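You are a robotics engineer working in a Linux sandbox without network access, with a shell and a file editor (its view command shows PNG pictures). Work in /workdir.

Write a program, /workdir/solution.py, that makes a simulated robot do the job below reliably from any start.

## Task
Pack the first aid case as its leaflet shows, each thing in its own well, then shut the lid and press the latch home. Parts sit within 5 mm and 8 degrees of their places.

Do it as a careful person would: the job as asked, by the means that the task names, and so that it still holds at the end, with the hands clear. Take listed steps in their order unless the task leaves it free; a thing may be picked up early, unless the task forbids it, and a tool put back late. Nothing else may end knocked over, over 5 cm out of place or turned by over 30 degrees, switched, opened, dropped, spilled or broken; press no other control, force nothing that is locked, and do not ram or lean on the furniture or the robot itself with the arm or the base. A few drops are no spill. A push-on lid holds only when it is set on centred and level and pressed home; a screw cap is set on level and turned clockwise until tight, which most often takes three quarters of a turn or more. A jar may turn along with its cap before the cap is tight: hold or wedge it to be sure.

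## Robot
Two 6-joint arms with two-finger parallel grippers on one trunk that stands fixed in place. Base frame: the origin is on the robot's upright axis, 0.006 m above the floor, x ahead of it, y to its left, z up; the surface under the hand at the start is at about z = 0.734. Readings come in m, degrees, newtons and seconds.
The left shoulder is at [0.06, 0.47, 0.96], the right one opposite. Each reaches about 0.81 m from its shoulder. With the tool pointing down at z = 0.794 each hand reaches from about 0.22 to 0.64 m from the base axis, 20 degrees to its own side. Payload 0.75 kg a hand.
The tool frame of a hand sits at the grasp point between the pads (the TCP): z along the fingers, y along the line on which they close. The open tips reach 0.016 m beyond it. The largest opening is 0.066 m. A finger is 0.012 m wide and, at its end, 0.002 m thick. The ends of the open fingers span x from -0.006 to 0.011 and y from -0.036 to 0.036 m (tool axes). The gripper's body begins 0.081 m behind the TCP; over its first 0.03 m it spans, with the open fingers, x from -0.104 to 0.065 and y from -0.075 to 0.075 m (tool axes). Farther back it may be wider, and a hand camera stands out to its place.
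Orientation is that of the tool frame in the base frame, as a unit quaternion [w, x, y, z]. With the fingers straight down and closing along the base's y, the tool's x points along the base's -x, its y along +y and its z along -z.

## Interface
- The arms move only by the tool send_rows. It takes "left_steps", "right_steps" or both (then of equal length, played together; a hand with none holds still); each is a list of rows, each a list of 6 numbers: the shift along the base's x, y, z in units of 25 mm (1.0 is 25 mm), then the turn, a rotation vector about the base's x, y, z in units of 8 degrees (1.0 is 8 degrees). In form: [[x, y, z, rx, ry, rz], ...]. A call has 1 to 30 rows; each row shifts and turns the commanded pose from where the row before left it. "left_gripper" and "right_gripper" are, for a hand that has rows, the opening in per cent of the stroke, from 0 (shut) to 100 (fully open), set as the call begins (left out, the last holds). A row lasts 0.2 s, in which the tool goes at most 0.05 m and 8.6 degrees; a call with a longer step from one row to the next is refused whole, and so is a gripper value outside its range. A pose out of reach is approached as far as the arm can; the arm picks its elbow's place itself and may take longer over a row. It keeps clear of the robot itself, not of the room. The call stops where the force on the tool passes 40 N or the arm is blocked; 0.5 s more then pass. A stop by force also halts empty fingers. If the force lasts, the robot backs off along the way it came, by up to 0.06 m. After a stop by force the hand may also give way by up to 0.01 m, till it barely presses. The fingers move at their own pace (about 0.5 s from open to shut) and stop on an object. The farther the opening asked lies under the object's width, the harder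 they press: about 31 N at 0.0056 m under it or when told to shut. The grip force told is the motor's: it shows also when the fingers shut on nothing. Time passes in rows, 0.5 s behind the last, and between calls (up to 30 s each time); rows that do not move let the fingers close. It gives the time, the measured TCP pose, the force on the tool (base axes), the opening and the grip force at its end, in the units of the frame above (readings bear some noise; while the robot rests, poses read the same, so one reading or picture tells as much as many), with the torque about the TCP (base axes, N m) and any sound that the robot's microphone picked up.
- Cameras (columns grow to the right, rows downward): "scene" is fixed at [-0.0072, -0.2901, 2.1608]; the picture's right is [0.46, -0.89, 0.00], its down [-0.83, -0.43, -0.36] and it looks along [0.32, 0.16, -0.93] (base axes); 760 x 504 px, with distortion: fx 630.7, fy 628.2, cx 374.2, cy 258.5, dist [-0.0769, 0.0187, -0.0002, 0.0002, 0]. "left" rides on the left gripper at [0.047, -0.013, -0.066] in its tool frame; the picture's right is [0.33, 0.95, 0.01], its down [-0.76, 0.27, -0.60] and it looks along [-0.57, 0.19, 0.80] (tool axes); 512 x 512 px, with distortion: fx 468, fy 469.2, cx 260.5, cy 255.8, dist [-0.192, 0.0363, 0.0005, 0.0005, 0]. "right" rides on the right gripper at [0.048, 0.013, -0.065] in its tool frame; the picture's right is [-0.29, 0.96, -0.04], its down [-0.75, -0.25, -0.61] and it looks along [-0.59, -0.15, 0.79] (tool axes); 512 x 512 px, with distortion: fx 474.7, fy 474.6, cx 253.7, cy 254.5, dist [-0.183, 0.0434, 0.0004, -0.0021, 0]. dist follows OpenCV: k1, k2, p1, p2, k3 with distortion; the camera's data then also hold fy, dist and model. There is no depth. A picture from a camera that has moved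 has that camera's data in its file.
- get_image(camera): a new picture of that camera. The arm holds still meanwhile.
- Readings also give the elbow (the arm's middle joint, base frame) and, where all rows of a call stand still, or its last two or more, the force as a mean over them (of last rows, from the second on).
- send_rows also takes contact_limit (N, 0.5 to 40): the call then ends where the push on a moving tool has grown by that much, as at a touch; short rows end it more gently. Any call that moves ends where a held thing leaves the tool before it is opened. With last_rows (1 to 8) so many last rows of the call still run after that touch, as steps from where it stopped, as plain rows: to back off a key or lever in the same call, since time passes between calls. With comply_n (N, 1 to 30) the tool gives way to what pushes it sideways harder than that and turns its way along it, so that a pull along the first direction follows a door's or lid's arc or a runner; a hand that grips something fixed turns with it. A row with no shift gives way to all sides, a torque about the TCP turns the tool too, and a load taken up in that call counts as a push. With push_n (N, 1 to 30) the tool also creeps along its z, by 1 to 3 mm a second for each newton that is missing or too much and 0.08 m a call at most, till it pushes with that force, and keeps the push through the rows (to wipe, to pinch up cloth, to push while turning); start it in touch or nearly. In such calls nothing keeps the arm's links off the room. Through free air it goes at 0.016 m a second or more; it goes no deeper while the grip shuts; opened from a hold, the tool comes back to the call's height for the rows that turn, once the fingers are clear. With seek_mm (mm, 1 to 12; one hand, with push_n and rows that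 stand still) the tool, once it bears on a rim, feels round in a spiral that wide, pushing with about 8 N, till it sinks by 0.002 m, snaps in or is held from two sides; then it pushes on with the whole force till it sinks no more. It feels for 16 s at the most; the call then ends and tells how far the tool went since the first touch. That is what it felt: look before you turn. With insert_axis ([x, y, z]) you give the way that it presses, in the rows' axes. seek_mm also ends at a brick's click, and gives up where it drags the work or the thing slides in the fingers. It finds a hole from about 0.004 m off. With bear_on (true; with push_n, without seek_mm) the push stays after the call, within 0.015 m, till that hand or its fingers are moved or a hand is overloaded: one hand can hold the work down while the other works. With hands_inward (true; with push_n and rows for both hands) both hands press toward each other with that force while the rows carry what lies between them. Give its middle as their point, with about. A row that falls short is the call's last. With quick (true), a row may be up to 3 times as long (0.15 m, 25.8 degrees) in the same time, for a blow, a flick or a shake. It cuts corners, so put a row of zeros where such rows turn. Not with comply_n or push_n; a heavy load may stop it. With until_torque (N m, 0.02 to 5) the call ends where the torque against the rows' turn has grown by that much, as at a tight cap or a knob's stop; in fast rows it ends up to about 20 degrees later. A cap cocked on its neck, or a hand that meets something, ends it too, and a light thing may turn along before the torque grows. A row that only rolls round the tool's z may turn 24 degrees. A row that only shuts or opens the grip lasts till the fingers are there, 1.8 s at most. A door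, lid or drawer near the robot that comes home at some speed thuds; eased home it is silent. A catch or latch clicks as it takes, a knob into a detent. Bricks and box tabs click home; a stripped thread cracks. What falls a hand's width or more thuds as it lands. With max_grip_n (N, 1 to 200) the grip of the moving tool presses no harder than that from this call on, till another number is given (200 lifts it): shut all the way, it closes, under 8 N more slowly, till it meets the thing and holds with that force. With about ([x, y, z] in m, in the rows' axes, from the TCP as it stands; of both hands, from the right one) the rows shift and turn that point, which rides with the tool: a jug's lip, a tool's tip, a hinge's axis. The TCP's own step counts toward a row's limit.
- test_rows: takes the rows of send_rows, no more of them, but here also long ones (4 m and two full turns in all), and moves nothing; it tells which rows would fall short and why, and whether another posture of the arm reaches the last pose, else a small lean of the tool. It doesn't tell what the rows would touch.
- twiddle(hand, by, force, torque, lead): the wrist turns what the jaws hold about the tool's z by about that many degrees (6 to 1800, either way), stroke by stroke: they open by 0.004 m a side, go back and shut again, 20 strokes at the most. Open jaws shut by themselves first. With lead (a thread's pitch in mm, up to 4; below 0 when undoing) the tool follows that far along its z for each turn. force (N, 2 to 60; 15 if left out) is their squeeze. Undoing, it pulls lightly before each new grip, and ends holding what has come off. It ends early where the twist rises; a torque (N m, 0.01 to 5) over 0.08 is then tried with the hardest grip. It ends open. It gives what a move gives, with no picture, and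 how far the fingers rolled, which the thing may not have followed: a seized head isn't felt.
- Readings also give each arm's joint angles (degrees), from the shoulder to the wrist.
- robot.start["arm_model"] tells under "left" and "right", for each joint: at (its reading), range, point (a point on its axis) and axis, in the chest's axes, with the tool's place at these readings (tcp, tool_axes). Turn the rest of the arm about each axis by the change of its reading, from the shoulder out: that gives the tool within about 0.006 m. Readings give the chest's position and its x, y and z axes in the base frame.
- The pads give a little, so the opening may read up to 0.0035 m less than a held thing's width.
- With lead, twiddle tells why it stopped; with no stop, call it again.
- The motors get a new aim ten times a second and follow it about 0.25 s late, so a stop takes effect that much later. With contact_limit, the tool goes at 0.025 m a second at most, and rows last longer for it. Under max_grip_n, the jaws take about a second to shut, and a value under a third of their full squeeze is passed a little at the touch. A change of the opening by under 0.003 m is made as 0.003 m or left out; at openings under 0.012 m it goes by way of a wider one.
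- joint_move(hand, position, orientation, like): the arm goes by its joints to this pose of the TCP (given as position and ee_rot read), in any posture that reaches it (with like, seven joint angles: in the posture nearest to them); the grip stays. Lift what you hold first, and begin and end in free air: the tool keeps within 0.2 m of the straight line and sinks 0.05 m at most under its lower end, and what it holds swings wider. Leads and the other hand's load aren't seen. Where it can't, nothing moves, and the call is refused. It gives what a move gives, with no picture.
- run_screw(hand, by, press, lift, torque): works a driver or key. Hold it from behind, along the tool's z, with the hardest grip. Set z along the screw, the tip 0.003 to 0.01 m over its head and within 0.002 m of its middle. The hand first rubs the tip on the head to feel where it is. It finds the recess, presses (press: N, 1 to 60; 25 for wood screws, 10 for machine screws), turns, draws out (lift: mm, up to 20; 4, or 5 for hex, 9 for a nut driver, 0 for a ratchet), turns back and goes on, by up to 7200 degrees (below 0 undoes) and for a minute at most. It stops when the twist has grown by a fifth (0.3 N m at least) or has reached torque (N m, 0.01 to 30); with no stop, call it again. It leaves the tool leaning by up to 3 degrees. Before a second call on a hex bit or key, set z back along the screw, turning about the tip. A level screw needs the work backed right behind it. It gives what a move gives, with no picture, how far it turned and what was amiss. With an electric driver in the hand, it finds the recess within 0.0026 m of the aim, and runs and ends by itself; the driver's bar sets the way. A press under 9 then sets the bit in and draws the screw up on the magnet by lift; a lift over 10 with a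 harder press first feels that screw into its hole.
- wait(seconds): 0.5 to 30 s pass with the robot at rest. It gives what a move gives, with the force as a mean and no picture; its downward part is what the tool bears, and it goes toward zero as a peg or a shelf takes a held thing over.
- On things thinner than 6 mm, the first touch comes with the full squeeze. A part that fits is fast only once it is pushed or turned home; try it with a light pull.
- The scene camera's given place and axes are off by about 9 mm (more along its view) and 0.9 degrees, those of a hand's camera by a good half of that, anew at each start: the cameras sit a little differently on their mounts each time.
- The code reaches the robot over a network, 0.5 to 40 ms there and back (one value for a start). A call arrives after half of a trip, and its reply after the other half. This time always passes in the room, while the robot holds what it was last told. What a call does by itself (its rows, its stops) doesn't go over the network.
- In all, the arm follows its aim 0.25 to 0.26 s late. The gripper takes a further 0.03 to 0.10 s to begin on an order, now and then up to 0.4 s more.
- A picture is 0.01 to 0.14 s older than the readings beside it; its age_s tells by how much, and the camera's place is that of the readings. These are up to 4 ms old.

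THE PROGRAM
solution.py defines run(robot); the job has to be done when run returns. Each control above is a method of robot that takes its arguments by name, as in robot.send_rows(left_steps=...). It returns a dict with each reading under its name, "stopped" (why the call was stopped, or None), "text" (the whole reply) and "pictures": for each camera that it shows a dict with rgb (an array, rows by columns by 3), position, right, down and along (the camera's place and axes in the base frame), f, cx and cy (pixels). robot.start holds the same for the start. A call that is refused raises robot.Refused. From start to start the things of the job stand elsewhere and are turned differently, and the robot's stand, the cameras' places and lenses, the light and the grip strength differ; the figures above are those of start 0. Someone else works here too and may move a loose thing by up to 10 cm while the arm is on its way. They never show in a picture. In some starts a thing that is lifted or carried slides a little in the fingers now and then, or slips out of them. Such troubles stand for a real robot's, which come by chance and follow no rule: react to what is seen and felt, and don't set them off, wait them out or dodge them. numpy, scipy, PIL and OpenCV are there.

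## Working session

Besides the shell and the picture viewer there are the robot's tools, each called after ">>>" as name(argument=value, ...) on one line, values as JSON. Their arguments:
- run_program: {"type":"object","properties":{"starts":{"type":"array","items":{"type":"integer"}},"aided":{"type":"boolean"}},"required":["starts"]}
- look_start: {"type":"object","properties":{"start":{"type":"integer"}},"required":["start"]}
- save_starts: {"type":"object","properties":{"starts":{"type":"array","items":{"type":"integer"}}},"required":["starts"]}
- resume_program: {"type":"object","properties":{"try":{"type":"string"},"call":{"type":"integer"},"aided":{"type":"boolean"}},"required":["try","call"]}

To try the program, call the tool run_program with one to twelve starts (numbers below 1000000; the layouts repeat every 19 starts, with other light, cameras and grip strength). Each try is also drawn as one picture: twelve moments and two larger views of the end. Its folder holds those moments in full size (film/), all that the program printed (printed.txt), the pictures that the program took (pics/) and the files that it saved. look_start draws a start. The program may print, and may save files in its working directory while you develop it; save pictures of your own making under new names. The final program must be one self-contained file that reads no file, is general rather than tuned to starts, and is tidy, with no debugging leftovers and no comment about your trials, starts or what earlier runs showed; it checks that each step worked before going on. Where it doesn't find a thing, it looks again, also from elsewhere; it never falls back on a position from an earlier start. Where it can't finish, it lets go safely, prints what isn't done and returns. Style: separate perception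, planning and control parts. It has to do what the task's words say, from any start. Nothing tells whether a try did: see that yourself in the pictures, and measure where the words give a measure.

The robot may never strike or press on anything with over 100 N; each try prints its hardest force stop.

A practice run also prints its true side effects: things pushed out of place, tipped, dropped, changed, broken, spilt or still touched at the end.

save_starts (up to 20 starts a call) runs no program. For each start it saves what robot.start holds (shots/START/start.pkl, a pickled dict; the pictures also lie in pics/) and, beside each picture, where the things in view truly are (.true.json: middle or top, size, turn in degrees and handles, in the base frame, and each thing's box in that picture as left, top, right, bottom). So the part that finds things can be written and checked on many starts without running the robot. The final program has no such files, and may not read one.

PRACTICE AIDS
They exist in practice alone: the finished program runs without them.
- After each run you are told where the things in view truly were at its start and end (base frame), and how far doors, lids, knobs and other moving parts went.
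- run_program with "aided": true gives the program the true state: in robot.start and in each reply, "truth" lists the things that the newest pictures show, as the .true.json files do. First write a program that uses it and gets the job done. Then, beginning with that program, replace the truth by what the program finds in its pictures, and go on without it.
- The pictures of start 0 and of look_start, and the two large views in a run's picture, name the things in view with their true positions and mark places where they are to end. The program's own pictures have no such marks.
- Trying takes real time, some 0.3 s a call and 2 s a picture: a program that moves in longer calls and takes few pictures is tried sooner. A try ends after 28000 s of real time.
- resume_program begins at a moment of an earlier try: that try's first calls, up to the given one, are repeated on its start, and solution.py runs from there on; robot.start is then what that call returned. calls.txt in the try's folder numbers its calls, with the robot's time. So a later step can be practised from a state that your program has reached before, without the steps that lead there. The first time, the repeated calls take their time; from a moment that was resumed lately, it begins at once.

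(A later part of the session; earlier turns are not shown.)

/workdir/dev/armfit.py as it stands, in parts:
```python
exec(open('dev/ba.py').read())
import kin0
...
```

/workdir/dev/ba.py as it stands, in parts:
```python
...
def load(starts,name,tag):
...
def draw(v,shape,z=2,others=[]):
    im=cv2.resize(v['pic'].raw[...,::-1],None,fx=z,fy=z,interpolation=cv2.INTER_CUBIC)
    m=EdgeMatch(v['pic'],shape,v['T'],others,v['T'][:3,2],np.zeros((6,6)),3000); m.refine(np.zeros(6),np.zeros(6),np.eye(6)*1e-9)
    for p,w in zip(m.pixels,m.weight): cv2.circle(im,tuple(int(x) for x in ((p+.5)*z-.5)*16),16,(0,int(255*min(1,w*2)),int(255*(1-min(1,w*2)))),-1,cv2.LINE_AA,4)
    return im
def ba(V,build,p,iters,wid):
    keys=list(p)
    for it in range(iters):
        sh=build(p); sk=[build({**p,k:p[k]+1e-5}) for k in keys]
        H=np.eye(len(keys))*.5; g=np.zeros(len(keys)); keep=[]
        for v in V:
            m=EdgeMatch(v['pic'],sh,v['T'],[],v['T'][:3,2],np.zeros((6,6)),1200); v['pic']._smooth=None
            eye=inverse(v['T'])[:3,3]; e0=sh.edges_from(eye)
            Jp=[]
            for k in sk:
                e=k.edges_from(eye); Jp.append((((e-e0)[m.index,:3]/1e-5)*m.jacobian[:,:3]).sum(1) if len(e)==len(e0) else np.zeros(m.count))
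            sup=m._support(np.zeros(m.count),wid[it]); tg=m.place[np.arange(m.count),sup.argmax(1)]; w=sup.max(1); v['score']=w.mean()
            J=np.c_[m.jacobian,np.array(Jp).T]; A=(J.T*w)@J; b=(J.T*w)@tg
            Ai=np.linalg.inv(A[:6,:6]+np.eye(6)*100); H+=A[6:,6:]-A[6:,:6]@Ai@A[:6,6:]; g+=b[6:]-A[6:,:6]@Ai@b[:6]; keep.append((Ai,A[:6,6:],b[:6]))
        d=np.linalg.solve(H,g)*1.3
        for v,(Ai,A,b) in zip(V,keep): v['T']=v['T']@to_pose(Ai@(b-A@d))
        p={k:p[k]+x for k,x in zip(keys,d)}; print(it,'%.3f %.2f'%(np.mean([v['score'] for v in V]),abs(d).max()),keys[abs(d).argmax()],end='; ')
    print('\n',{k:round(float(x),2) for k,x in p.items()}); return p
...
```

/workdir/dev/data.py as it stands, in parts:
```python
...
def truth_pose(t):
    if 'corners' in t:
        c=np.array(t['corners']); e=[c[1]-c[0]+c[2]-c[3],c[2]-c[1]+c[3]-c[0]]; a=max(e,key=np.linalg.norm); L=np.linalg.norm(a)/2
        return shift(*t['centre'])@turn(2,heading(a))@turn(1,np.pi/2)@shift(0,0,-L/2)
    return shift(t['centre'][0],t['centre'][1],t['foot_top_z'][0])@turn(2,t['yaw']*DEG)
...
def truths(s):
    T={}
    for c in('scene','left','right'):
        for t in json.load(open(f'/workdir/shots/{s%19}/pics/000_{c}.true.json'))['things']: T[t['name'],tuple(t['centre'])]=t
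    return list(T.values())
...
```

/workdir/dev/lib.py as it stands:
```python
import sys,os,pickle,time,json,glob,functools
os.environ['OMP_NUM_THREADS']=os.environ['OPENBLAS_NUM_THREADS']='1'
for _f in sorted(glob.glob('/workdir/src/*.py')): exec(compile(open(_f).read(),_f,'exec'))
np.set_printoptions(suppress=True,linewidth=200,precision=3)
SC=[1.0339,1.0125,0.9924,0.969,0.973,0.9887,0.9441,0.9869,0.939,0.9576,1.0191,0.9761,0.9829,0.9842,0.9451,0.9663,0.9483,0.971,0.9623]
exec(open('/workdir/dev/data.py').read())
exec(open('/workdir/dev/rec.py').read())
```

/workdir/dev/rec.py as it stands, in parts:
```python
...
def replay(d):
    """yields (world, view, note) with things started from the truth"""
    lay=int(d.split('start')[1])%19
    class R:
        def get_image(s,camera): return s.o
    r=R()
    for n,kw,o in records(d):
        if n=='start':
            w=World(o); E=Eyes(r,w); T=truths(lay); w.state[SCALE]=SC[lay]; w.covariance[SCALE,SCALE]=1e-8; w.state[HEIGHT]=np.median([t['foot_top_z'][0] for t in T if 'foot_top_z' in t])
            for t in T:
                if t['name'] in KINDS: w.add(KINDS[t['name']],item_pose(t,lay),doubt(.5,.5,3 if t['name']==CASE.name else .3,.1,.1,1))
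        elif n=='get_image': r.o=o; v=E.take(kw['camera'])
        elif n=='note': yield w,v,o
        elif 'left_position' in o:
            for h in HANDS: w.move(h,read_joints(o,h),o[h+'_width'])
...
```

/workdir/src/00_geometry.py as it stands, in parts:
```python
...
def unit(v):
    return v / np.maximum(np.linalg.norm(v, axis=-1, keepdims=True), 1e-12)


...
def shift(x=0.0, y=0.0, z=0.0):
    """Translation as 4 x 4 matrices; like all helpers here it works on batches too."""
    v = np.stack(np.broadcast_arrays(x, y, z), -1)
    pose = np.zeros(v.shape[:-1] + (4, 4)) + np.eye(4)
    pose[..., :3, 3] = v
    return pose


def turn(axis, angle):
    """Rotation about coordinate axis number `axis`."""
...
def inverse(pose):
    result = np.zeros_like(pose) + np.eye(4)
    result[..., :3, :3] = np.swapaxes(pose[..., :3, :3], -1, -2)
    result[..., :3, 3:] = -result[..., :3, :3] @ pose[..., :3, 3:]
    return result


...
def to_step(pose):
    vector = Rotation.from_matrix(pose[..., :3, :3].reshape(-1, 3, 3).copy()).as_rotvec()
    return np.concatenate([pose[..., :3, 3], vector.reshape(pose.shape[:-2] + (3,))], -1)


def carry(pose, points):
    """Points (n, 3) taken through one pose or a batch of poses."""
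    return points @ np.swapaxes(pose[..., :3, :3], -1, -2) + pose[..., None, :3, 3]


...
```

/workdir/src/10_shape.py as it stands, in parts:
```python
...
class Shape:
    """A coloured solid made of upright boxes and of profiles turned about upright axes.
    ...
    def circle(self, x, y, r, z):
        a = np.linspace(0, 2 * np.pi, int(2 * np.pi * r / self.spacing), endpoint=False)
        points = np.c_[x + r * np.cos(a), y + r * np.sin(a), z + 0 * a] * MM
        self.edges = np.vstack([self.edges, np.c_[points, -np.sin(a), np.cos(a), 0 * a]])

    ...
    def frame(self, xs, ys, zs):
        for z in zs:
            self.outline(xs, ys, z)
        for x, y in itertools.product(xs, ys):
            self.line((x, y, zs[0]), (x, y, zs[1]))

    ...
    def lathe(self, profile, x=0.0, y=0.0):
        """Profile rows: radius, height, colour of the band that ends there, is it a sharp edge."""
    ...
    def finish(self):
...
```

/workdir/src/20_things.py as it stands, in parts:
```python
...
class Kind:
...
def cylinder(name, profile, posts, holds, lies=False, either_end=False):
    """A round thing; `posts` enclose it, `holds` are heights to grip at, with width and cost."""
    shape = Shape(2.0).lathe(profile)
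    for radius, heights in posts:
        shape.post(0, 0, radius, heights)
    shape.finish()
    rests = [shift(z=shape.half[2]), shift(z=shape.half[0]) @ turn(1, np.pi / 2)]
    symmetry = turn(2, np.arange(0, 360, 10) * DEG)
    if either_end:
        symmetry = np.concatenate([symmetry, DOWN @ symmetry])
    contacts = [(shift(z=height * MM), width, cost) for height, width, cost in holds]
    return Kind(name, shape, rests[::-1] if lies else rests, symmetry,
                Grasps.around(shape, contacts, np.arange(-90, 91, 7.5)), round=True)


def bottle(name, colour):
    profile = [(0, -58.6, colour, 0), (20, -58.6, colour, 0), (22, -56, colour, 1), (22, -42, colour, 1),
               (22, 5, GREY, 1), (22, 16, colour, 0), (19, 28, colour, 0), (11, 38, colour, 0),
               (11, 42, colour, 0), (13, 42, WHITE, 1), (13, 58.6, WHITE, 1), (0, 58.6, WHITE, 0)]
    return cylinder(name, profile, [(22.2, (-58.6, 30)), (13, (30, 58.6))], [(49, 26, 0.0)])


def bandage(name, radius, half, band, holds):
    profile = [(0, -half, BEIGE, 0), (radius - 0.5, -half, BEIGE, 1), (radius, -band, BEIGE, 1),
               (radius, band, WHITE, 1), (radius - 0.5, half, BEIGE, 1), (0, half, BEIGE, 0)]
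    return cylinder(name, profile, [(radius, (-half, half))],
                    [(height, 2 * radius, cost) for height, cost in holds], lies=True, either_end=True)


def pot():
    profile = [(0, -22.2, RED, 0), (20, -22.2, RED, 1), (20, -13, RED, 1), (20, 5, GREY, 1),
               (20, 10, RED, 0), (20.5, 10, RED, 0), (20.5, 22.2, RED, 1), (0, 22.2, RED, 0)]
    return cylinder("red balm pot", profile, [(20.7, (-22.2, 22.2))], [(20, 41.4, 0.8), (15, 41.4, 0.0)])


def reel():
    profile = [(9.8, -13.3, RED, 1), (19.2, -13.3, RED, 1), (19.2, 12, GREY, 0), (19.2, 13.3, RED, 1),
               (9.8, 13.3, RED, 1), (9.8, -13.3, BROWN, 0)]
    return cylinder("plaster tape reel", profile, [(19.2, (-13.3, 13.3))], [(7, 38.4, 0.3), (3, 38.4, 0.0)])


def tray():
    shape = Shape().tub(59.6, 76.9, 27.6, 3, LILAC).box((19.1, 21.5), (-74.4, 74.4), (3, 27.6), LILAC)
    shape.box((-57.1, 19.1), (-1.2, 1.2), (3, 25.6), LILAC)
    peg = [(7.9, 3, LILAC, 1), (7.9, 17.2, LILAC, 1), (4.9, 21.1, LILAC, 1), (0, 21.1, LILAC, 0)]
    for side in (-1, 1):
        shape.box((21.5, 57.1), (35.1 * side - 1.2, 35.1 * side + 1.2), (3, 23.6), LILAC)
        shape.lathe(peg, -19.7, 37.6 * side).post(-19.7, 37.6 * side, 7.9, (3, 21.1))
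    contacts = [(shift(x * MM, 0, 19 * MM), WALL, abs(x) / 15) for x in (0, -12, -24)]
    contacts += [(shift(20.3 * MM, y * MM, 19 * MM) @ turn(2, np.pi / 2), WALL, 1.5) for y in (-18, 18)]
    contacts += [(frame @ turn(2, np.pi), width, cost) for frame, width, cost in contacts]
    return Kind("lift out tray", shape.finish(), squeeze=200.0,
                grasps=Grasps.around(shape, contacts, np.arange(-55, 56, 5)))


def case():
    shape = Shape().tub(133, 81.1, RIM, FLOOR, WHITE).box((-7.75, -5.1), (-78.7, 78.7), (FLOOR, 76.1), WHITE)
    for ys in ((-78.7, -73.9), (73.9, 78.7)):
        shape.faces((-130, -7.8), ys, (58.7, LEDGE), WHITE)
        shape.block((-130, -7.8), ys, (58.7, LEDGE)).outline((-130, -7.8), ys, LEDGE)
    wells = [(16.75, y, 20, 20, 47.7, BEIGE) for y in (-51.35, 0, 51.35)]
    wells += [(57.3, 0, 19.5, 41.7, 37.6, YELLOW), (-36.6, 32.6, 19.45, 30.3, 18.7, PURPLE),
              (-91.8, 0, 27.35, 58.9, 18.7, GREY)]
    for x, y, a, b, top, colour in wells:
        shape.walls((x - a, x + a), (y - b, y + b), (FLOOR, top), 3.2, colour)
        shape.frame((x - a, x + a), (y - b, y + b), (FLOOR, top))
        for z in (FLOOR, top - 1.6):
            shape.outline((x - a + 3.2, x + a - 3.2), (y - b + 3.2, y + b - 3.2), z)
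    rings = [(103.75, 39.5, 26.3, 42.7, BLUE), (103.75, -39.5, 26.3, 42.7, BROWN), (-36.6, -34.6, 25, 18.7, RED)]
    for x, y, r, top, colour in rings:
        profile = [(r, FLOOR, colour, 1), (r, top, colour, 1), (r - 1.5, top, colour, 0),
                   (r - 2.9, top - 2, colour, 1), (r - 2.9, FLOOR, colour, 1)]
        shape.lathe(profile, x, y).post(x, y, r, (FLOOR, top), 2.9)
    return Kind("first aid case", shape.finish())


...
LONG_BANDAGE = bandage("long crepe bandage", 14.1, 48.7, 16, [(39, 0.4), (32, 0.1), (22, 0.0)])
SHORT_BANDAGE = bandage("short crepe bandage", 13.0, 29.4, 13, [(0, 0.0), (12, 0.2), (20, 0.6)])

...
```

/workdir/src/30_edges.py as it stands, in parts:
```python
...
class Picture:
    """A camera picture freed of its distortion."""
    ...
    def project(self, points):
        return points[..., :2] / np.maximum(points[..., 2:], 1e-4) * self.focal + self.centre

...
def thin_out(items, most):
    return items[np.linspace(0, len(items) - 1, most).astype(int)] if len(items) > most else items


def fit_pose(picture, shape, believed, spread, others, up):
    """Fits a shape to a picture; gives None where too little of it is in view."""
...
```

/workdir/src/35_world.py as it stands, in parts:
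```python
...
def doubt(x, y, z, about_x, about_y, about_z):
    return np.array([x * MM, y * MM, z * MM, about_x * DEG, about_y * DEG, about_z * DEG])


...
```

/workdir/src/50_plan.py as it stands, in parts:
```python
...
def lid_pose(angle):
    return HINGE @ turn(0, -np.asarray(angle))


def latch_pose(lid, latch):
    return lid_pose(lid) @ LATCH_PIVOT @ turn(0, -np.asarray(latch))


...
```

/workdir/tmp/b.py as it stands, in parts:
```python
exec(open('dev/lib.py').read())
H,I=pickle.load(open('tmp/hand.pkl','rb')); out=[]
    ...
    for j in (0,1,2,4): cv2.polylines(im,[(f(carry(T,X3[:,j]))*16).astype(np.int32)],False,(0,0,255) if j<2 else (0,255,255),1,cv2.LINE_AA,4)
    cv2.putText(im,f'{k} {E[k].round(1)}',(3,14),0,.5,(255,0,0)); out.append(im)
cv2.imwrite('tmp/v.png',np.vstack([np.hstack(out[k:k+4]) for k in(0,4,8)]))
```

View /workdir/tmp/v.png

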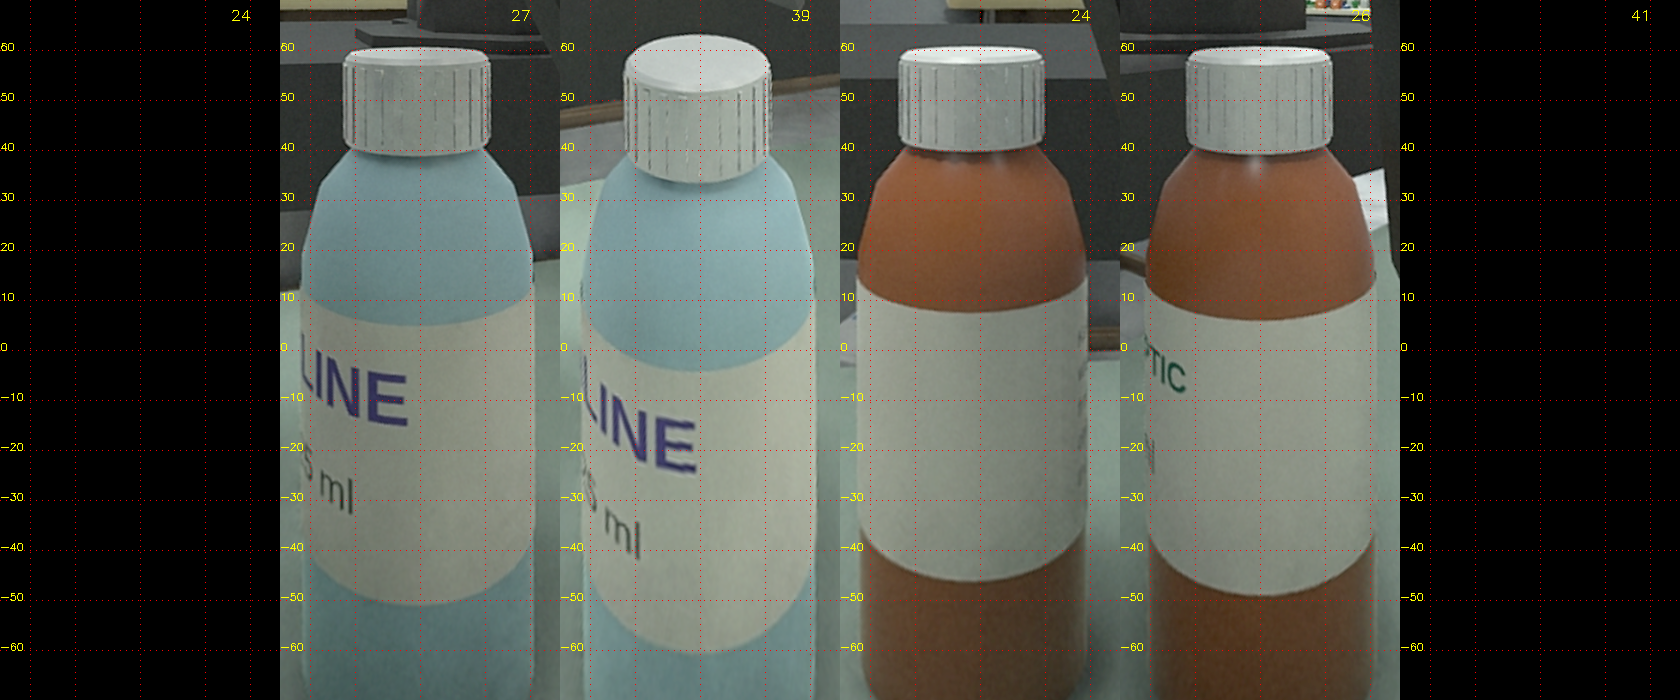

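```bash
cd /workdir && python3 - <<'EOF'
s=open('dev/ba.py').read()
s=s.replace("def ba(V,build,p,iters,wid):","def ba(V,build,p,iters,wid,prior=None):")
s=s.replace("            Ai=np.linalg.inv(","            if prior is not None: A[:6,:6]+=np.diag(4/prior**2); b[:6]+=4*to_step(inverse(v['T'])@v['T0'])/prior**2\n            Ai=np.linalg.inv(")
s=s.replace("            eye=inverse","            if m.count<20: keep.append((np.zeros((6,6)),np.zeros((6,len(keys))),np.zeros(6))); v['score']=0; continue\n            eye=inverse")
open('dev/ba.py','w').write(s)
EOF
cat > tmp/a.py <<'EOF'
exec(open('dev/ba.py').read())
H,I=pickle.load(open('tmp/hand.pkl','rb')); del H
def pic(d):
    p=Picture.__new__(Picture); p.__dict__.update(d); return p
def views(name,sh):
    V=[]
    for n,d,T in I:
        if n!=name: continue
        p=pic(d); m=fit_pose(p,sh,T,np.diag(doubt(1.5,1.5,1.5,.5,.5,.5)),[],T[:3,2]); p._smooth=None
        if m and m.count>60 and m.score>.2: V.append(dict(pic=p,T0=T,T=m.pose))
    print(name,len(V)); return V
def bot(p,c=BROWN):
    return Shape(2.).lathe([(0,-58.6,c,0),(p['rb'],-58.6,c,1),(p['r'],p['zb'],c,0),(p['r'],p['l0'],c,0),(p['rl'],p['l0'],GREY,1),(p['rl'],p['l1'],GREY,1),(p['r'],p['l1'],c,0),(p['r1'],20,c,0),(p['r2'],33,c,0),(p['r3'],40.5,c,0),(12,p['c0'],c,0),(p['rc'],p['c0'],WHITE,1),(p['rc'],57,WHITE,0),(p['rt'],p['top'],WHITE,1),(0,p['top'],WHITE,0)]).finish()
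def potf(p):
    return Shape(2.).lathe([(0,-22.2,RED,0),(p['rb'],-22.2,RED,1),(p['r'],-20,RED,0),(p['r'],p['l0'],RED,0),(p['rl'],p['l0'],GREY,1),(p['rl'],p['l1'],GREY,1),(p['rc'],p['l1'],RED,0),(p['rc'],20.5,RED,0),(p['rt'],p['top'],RED,1),(0,p['top'],RED,0)]).finish()
def band(p):
    h=[(p['rl'],p['b'],WHITE,1),(p['r'],p['b'],BEIGE,0),(p['r'],p['zc'],BEIGE,0),(p['re'],p['h'],BEIGE,1),(0,p['h'],BEIGE,0)]
    lo=[(r,-z,BEIGE,s) for r,z,c,s in h[::-1]]; return Shape(2.).lathe(lo+h).finish()
def reelf(p):
    return Shape(2.).lathe([(p['ri'],-13.3,RED,1),(p['r'],-13.3,RED,1),(p['r'],p['f'],GREY,0),(p['r'],p['top'],RED,1),(p['rc'],p['top'],RED,0),(p['ri'],12.3,RED,1),(p['ri'],-13.3,BROWN,0)]).finish()
jobs=[(ANTISEPTIC.name,bot,dict(rb=20,r=21.8,zb=-56,l0=-30,rl=22.1,l1=15,r1=21.6,r2=19.3,r3=13.5,c0=42,rc=14.4,rt=13.2,top=58.6)),
(POT.name,potf,dict(rb=18.5,r=19.9,l0=-9.9,l1=9.7,rl=20.1,rc=20.5,rt=19.2,top=22.2)),
(LONG_BANDAGE.name,band,dict(rl=14.7,b=13.6,r=14.2,zc=46.8,re=12.3,h=48.7)),(SHORT_BANDAGE.name,band,dict(rl=13.6,b=13.6,r=13.2,zc=27.5,re=11.3,h=29.4)),(REEL.name,reelf,dict(ri=9.2,r=19.2,f=11.7,top=13.3,rc=10.1))]
out=[]
for name,f,p in jobs:
    V=views(name,f(p)); p=ba(V,f,p,6,[4,3,2,1.5,1.2,1.2],doubt(1,1,1,.3,.3,.3)); row=[]
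    for v in thin_out(np.array(V),6):
        im=draw(v,f(p)); c=v['pic'].project(v['T'][:3,3])*2; r=v['pic'].focal*f(p).reach/v['T'][2,3]*2*.95
        row.append(cv2.resize(cv2.getRectSubPix(im,(int(2*r),int(2*r)),tuple(c)),(260,260),interpolation=cv2.INTER_AREA))
    out.append(np.hstack(row+[row[0]*0]*(6-len(row))))
cv2.imwrite('tmp/v.png',np.vstack(out))
EOF
time python3 tmp/a.py
```

```text
small antiseptic bottle 14
0 0.584 4.16 zb; 1 0.544 1.86 rb; 2 0.540 0.29 l0; 3 0.523 0.13 r3; 4 0.512 0.04 r1; 5 0.513 0.22 r3; 
 {'rb': 21.93, 'r': 21.94, 'zb': -60.16, 'l0': -29.9, 'rl': 22.63, 'l1': 16.07, 'r1': 22.15, 'r2': 18.87, 'r3': 12.2, 'c0': 42.0, 'rc': 14.21, 'rt': 13.09, 'top': 59.0}
red balm pot 14
0 0.604 1.11 rb; 1 0.653 0.59 top; 2 0.629 0.39 rb; 3 0.596 0.35 l0; 4 0.573 0.14 top; 5 0.571 0.06 r; 
 {'rb': 20.62, 'r': 20.55, 'l0': -11.19, 'l1': 7.87, 'rl': 21.14, 'rc': 21.28, 'rt': 19.92, 'top': 21.88}
long crepe bandage 12
0 0.419 1.33 h; 1 0.418 0.85 zc; 2 0.407 0.28 zc; 3 0.398 0.05 zc; 4 0.387 0.07 zc; 5 0.389 0.04 re; 
 {'rl': 16.03, 'b': 13.88, 'r': 15.17, 'zc': 47.31, 're': 13.1, 'h': 49.48}
short crepe bandage 10
0 0.474 0.79 rl; 1 0.474 0.29 zc; 2 0.466 0.27 rl; 3 0.455 0.06 zc; 4 0.446 0.03 zc; 5 0.444 0.01 re; 
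 {'rl': 14.81, 'b': 13.92, 'r': 14.04, 'zc': 27.64, 're': 11.89, 'h': 29.82}
plaster tape reel 18
0 0.531 0.13 ri; 1 0.522 0.03 top; 2 0.513 0.01 top; 3 0.502 0.02 top; 4 0.493 0.04 top; 5 0.492 0.00 top; 
 {'ri': 9.29, 'r': 19.22, 'f': 11.7, 'top': 13.24, 'rc': 10.1}
real	0m5.462s
user	0m5.365s
sys	0m0.120s
```

View /workdir/tmp/v.png

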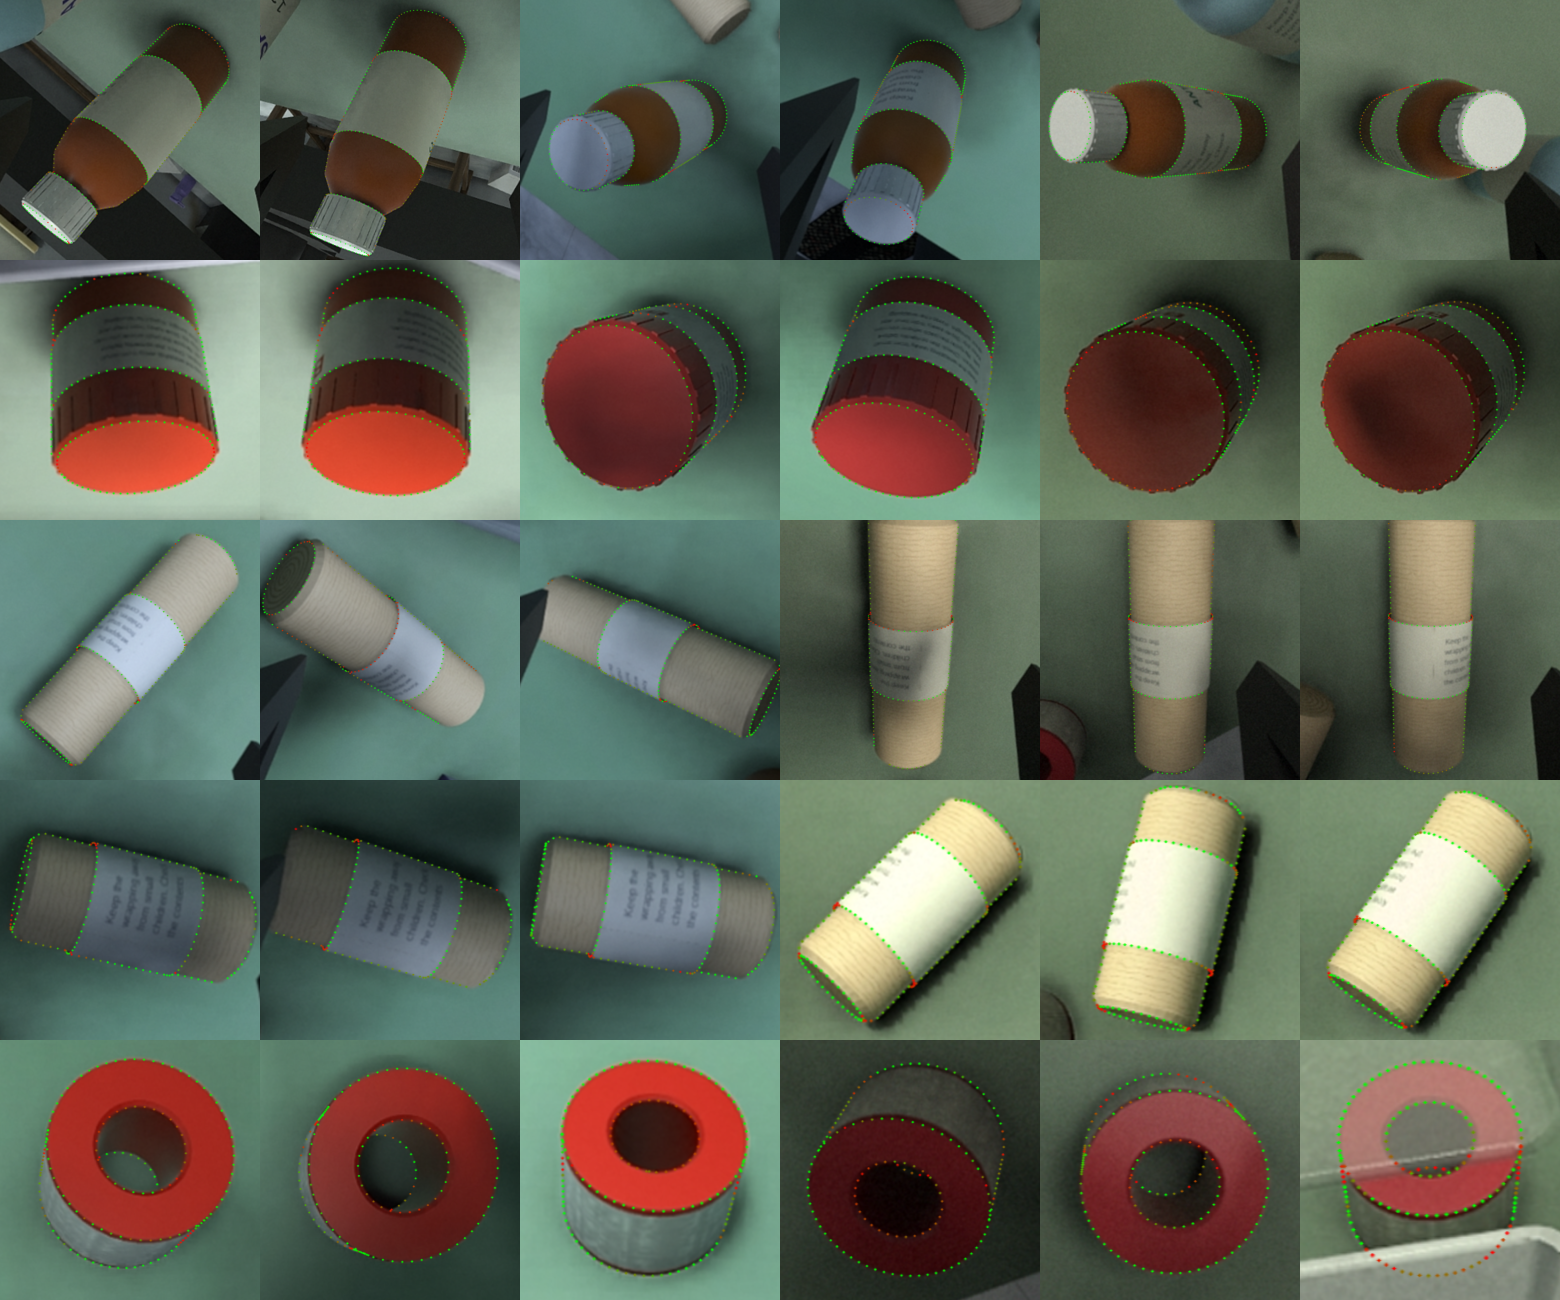

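```bash
cd /workdir && python3 - <<'EOF'
s=open('src/20_things.py').read()
a=s.index("def bottle(name"); b=s.index("def tray():")
s=s[:a]+'''def bottle(name, colour):
    profile = [(0, -58.6, colour, 0), (21.9, -58.6, colour, 1), (22, -29.9, colour, 0), (22.5, -29.9, GREY, 1),
               (22.5, 16, GREY, 1), (22, 16, colour, 0), (22, 20, colour, 0), (18.9, 33, colour, 0),
               (12.2, 40.5, colour, 0), (12, 42, colour, 0), (14.2, 42, WHITE, 1), (14.2, 57, WHITE, 0),
               (13.1, 58.8, WHITE, 1), (0, 58.8, WHITE, 0)]
    return cylinder(name, profile, [(22.2, (-58.6, 30)), (14.2, (30, 58.6))], [(50, 28.4, 0.0)])


def bandage(name, radius, half, holds):
    upper = [(radius + 0.8, 13.8, WHITE, 1), (radius, 13.8, BEIGE, 0), (radius, half - 2.1, BEIGE, 0),
             (radius - 2.1, half, BEIGE, 1), (0, half, BEIGE, 0)]
    profile = [(r, -z, BEIGE, sharp) for r, z, _, sharp in upper[::-1]] + upper
    return cylinder(name, profile, [(radius, (-half, half))],
                    [(height, 2 * radius, cost) for height, cost in holds], lies=True, either_end=True)


def pot():
    profile = [(0, -22.2, RED, 0), (20.5, -22.2, RED, 1), (20.5, -11.1, RED, 0), (21, -11.1, GREY, 1),
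               (21, 8, GREY, 1), (21.1, 20.6, RED, 0), (19.9, 22.1, RED, 1), (0, 22.1, RED, 0)]
    return cylinder("red balm pot", profile, [(20.7, (-22.2, 22.2))], [(20, 41.4, 0.8), (15, 41.4, 0.0)])


def reel():
    profile = [(9.3, -13.3, RED, 1), (19.2, -13.3, RED, 1), (19.2, 11.7, GREY, 0), (19.2, 13.3, RED, 1),
               (10.1, 13.3, RED, 0), (9.3, 12.3, RED, 1), (9.3, -13.3, GREY, 0)]
    return cylinder("plaster tape reel", profile, [(19.2, (-13.3, 13.3))], [(7, 38.4, 0.3), (3, 38.4, 0.0)])


'''+s[b:]
s=s.replace("shift(z=shape.half[0]) @ turn(1, np.pi / 2)]","shift(z=(posts[0][0] - 0.8 * lies) * MM) @ turn(1, np.pi / 2)]")
s=s.replace('return Kind("first aid case", shape.finish())','return Kind("first aid case", shape.finish(), [shift(z=2.5 * MM)])')
open('src/20_things.py','w').write(s)
EOF
cat > tmp/a.py <<'EOF'
exec(open('dev/lib.py').read())
from scipy.optimize import least_squares
hs={}
for s in range(19):
    T=truths(s); tab=np.median([t['foot_top_z'][0] for t in T if 'foot_top_z' in t])
    for t in T:
        if 'corners' in t: hs.setdefault(t['name'],[]).append(((t['centre'][2]-tab)/SC[s]*1e3,(t['top_z']-tab)/SC[s]*1e3))
for k in hs: print(k,np.mean(hs[k],0),np.std(hs[k],0))
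S=pickle.load(open('tmp/survey.pkl','rb')); A=pickle.load(open('tmp/leafH.pkl','rb'))
g=np.array([(u,v) for u in np.linspace(0,1,9) for v in np.linspace(0,1,7)])
for d,s in S.items():
    files=sorted(f for f in glob.glob(f'runs/{d}/pics/*t.png') if '000_' not in f); obs=[]
    for f,Hm,n in A:
        if f in files and n>35:
            j=json.load(open(f[:-4]+'.json')); px=cv2.perspectiveTransform((g*[620,440])[None],np.linalg.inv(Hm))[0]; ok=np.all((px>30)&(px<530),1)
            obs.append((s['views'][files.index(f)][1],g[ok],(px[ok]-24-[j['cx'],j['cy']])/j['f']))
    def res(x):
        B=shift(x[0],x[1],s['table']+x[6])@turn(2,x[2])@turn(1,-x[3]); r=[]
        for C,gg,uv in obs:
            P=carry(inverse(C)@B,np.c_[(1-gg[:,1])*x[5],(.5-gg[:,0])*x[4],0*gg[:,0]]); r.append((P[:,:2]/P[:,2:]-uv).ravel()*480)
        return np.concatenate(r)
    if len(obs)>1:
        o=least_squares(res,[.6,-.4,0,.8,.41,.29,0],loss='soft_l1'); print(d,len(obs),o.x[:2],np.degrees(o.x[2:4]).round(1),o.x[4:],np.median(abs(o.fun)).round(1),SC[int(d.split('start')[1])%19])
EOF
python3 tmp/a.py
```

```text
Traceback (most recent call last):
  File "/workdir/tmp/a.py", line 1, in <module>
    exec(open('dev/lib.py').read())
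    ~~~~^^^^^^^^^^^^^^^^^^^^^^^^^^^
  File "<string>", line 3, in <module>
  File "/workdir/src/20_things.py", line 136, in <module>
    LONG_BANDAGE = bandage("long crepe bandage", 14.1, 48.7, 16, [(39, 0.4), (32, 0.1), (22, 0.0)])
TypeError: bandage() takes 4 positional arguments but 5 were given
```

```bash
cd /workdir && sed -i 's/"long crepe bandage", 14.1, 48.7, 16,/"long crepe bandage", 14.9, 49.3,/; s/"short crepe bandage", 13.0, 29.4, 13,/"short crepe bandage", 13.9, 29.6,/' src/20_things.py && python3 tmp/a.py
```

```text
long crepe bandage [13.961 27.705] [0.476 0.416]
short crepe bandage [12.124 24.792] [0.399 0.443]
006_start19 7 [ 0.579 -0.365] [-1.1 62.2] [0.433 0.317 0.006] 1.1 1.0339
006_start21 4 [ 0.716 -0.585] [-2.6 61.4] [0.418 0.304 0.006] 0.7 0.9924
006_start23 7 [ 0.678 -0.312] [ 4.2 61.7] [0.419 0.306 0.002] 0.7 0.973
006_start25 5 [ 0.686 -0.612] [12.8 60. ] [0.427 0.31  0.008] 0.8 0.9441
006_start27 4 [ 0.681 -0.331] [ 9.9 63.7] [0.424 0.309 0.006] 0.7 0.939
006_start29 6 [ 0.682 -0.352] [-6.1 62.4] [0.422 0.31  0.005] 0.7 1.0191
006_start31 5 [ 0.626 -0.552] [ 1.  60.9] [0.384 0.28  0.008] 1.1 0.9829
006_start32 5 [ 0.729 -0.374] [-6.1 62.5] [ 0.394  0.289 -0.002] 1.0 0.9842
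006_start35 5 [ 0.633 -0.403] [-7.9 63.2] [0.421 0.31  0.002] 0.6 0.9483
006_start36 5 [ 0.534 -0.495] [ 1.6 60.6] [0.439 0.323 0.005] 0.9 0.971
```

```bash
cd /workdir
python3 - <<'EOF'
import pickle
L=pickle.load(open('/workdir/tmp/lid.pkl','rb')); print(type(L),len(L)); print(L[0].keys() if isinstance(L[0],dict) else L[0])
EOF
python3 - <<'EOF'
exec(open('/workdir/dev/lib.py').read())
R={}
for s in range(19):
    T=truths(s); c=[t for t in T if t['name']==CASE.name][0]; B=inverse(truth_pose(c))
    for t in T:
        if 'pivot' in t:
            f=lambda p: carry(B,np.array([p]))[0]/SC[s]*1e3
            R.setdefault(t['name'],[]).append(np.r_[f(t['pivot']),f(t['centre']),f(t['handles'][0]),t['now'],t['shut_open']])
for k in R: print(k,len(R[k]),np.mean(R[k],0).round(1),np.std(R[k],0).round(1))
EOF
```

```text
<class 'list'> 59
(array([[[125, 143, 106],
        [125, 143, 107],
        [125, 144, 107],
        ...,
        [ 64,  63,  57],
        [ 64,  64,  57],
        [ 65,  64,  57]],

       [[126, 143, 107],
        [126, 144, 107],
        [125, 144, 106],
        ...,
        [ 63,  63,  56],
        [ 63,  63,  56],
        [ 64,  64,  57]],

       [[124, 142, 106],
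        [125, 143, 107],
        [126, 144, 108],
        ...,
        [ 65,  64,  57],
        [ 65,  65,  57],
        [ 64,  65,  57]],

       ...,

       [[ 13,  13,  11],
        [ 19,  18,  16],
        [ 26,  26,  22],
        ...,
        [131, 132, 109],
        [132, 132, 109],
        [133, 133, 109]],

       [[ 14,  14,  12],
        [ 20,  20,  17],
        [ 27,  27,  23],
        ...,
        [133, 133, 109],
        [133, 134, 110],
        [134, 134, 110]],

       [[ 15,  15,  13],
        [ 22,  22,  19],
        [ 28,  28,  25],
        ...,
        [135, 135, 111],
        [133, 134, 110],
        [133, 134, 110]]], shape=(560, 560, 3), dtype=uint8), 484.3, array([287.9, 286.9]), array([[ 0.52180703, -0.85088615,  0.06091125,  0.12255838],
       [-0.69967961, -0.38604347,  0.60118124, -0.01139368],
       [-0.4880224 , -0.35631896, -0.79678789,  0.64639585],
       [ 0.        ,  0.        ,  0.        ,  1.        ]]))
green latch 19 [ -0.3 151.7 253.4  -0.3 155.5 267.9  -0.3 157.5 287.1  70.    0.   80. ] [0.7 0.4 0.4 0.7 0.4 0.4 0.7 0.3 0.5 0.  0.  0. ]
case lid 18 [ -0.2  83.6  98.   -0.3 141.2 168.9  83.5 145.6 253.6 110.    0.  110. ] [0.5 0.3 0.4 0.5 0.5 0.4 0.6 0.6 0.5 0.  0.  0. ]
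green case handle 1 [ -0.2 156.  163.1   0.5 147.5 139.3  -0.1 142.9 129.    0.    0.   90. ] [0. 0. 0. 0. 0. 0. 0. 0. 0. 0. 0. 0.]
```

```bash
cd /workdir && cat > tmp/a.py <<'EOF'
exec(open('dev/lib.py').read())
L=pickle.load(open('tmp/lid.pkl','rb'))
HINGE=shift(0,83.6*MM,95.5*MM)
tgt=np.array([0,.15,.25]); C=[]
for raw,f,c,T in L:
    e=inverse(T)[:3,3]-tgt; p=carry(T,tgt[None])[0]; px=p[:2]/p[2]*f+c
    if np.all((px>60)&(px<500)): C.append((raw,f,c,T,e))
print(len(C)); E=unit(np.array([c[4] for c in C])); sel=[int(np.argmax(abs(E[:,0])))]
while len(sel)<8: sel.append(int((E@E[sel].T).max(1).argmin()))
out=[]
for k in sel:
    raw,fo,ce,T,e=C[k]; m=carry(T,np.array([[0,.14,.22]]))[0]; c=m[:2]/m[2]*fo+ce; z=450/(fo/m[2]*.3)
    im=cv2.warpAffine(raw[...,::-1].copy(),np.array([[1/z,0,c[0]-225/z],[0,1/z,c[1]-225/z]]),(450,450),flags=cv2.WARP_INVERSE_MAP|cv2.INTER_CUBIC)
    f=lambda p:(p[:,:2]/p[:,2:]*fo+ce-c)*z+225
    a=Shape(8.); a.frame((-133,133),(-165,-2.5),(-2.5,41)); b=Shape(5.); b.frame((-38,38),(-6,-2),(-40,4))
    for sh,P,col in((a,lid_pose(110*DEG),(0,0,255)),(b,latch_pose(110*DEG,70*DEG),(255,0,255))):
        for p in f(carry(T@P,sh.edges[:,:3])): cv2.circle(im,tuple(int(x) for x in p),1,col,-1)
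    cv2.putText(im,f'{E[k].round(1)}',(3,14),0,.5,(255,0,0)); out.append(im)
cv2.imwrite('tmp/v.png',np.vstack([np.hstack(out[k:k+4]) for k in(0,4)]))
EOF
python3 tmp/a.py
```

```text
41
```

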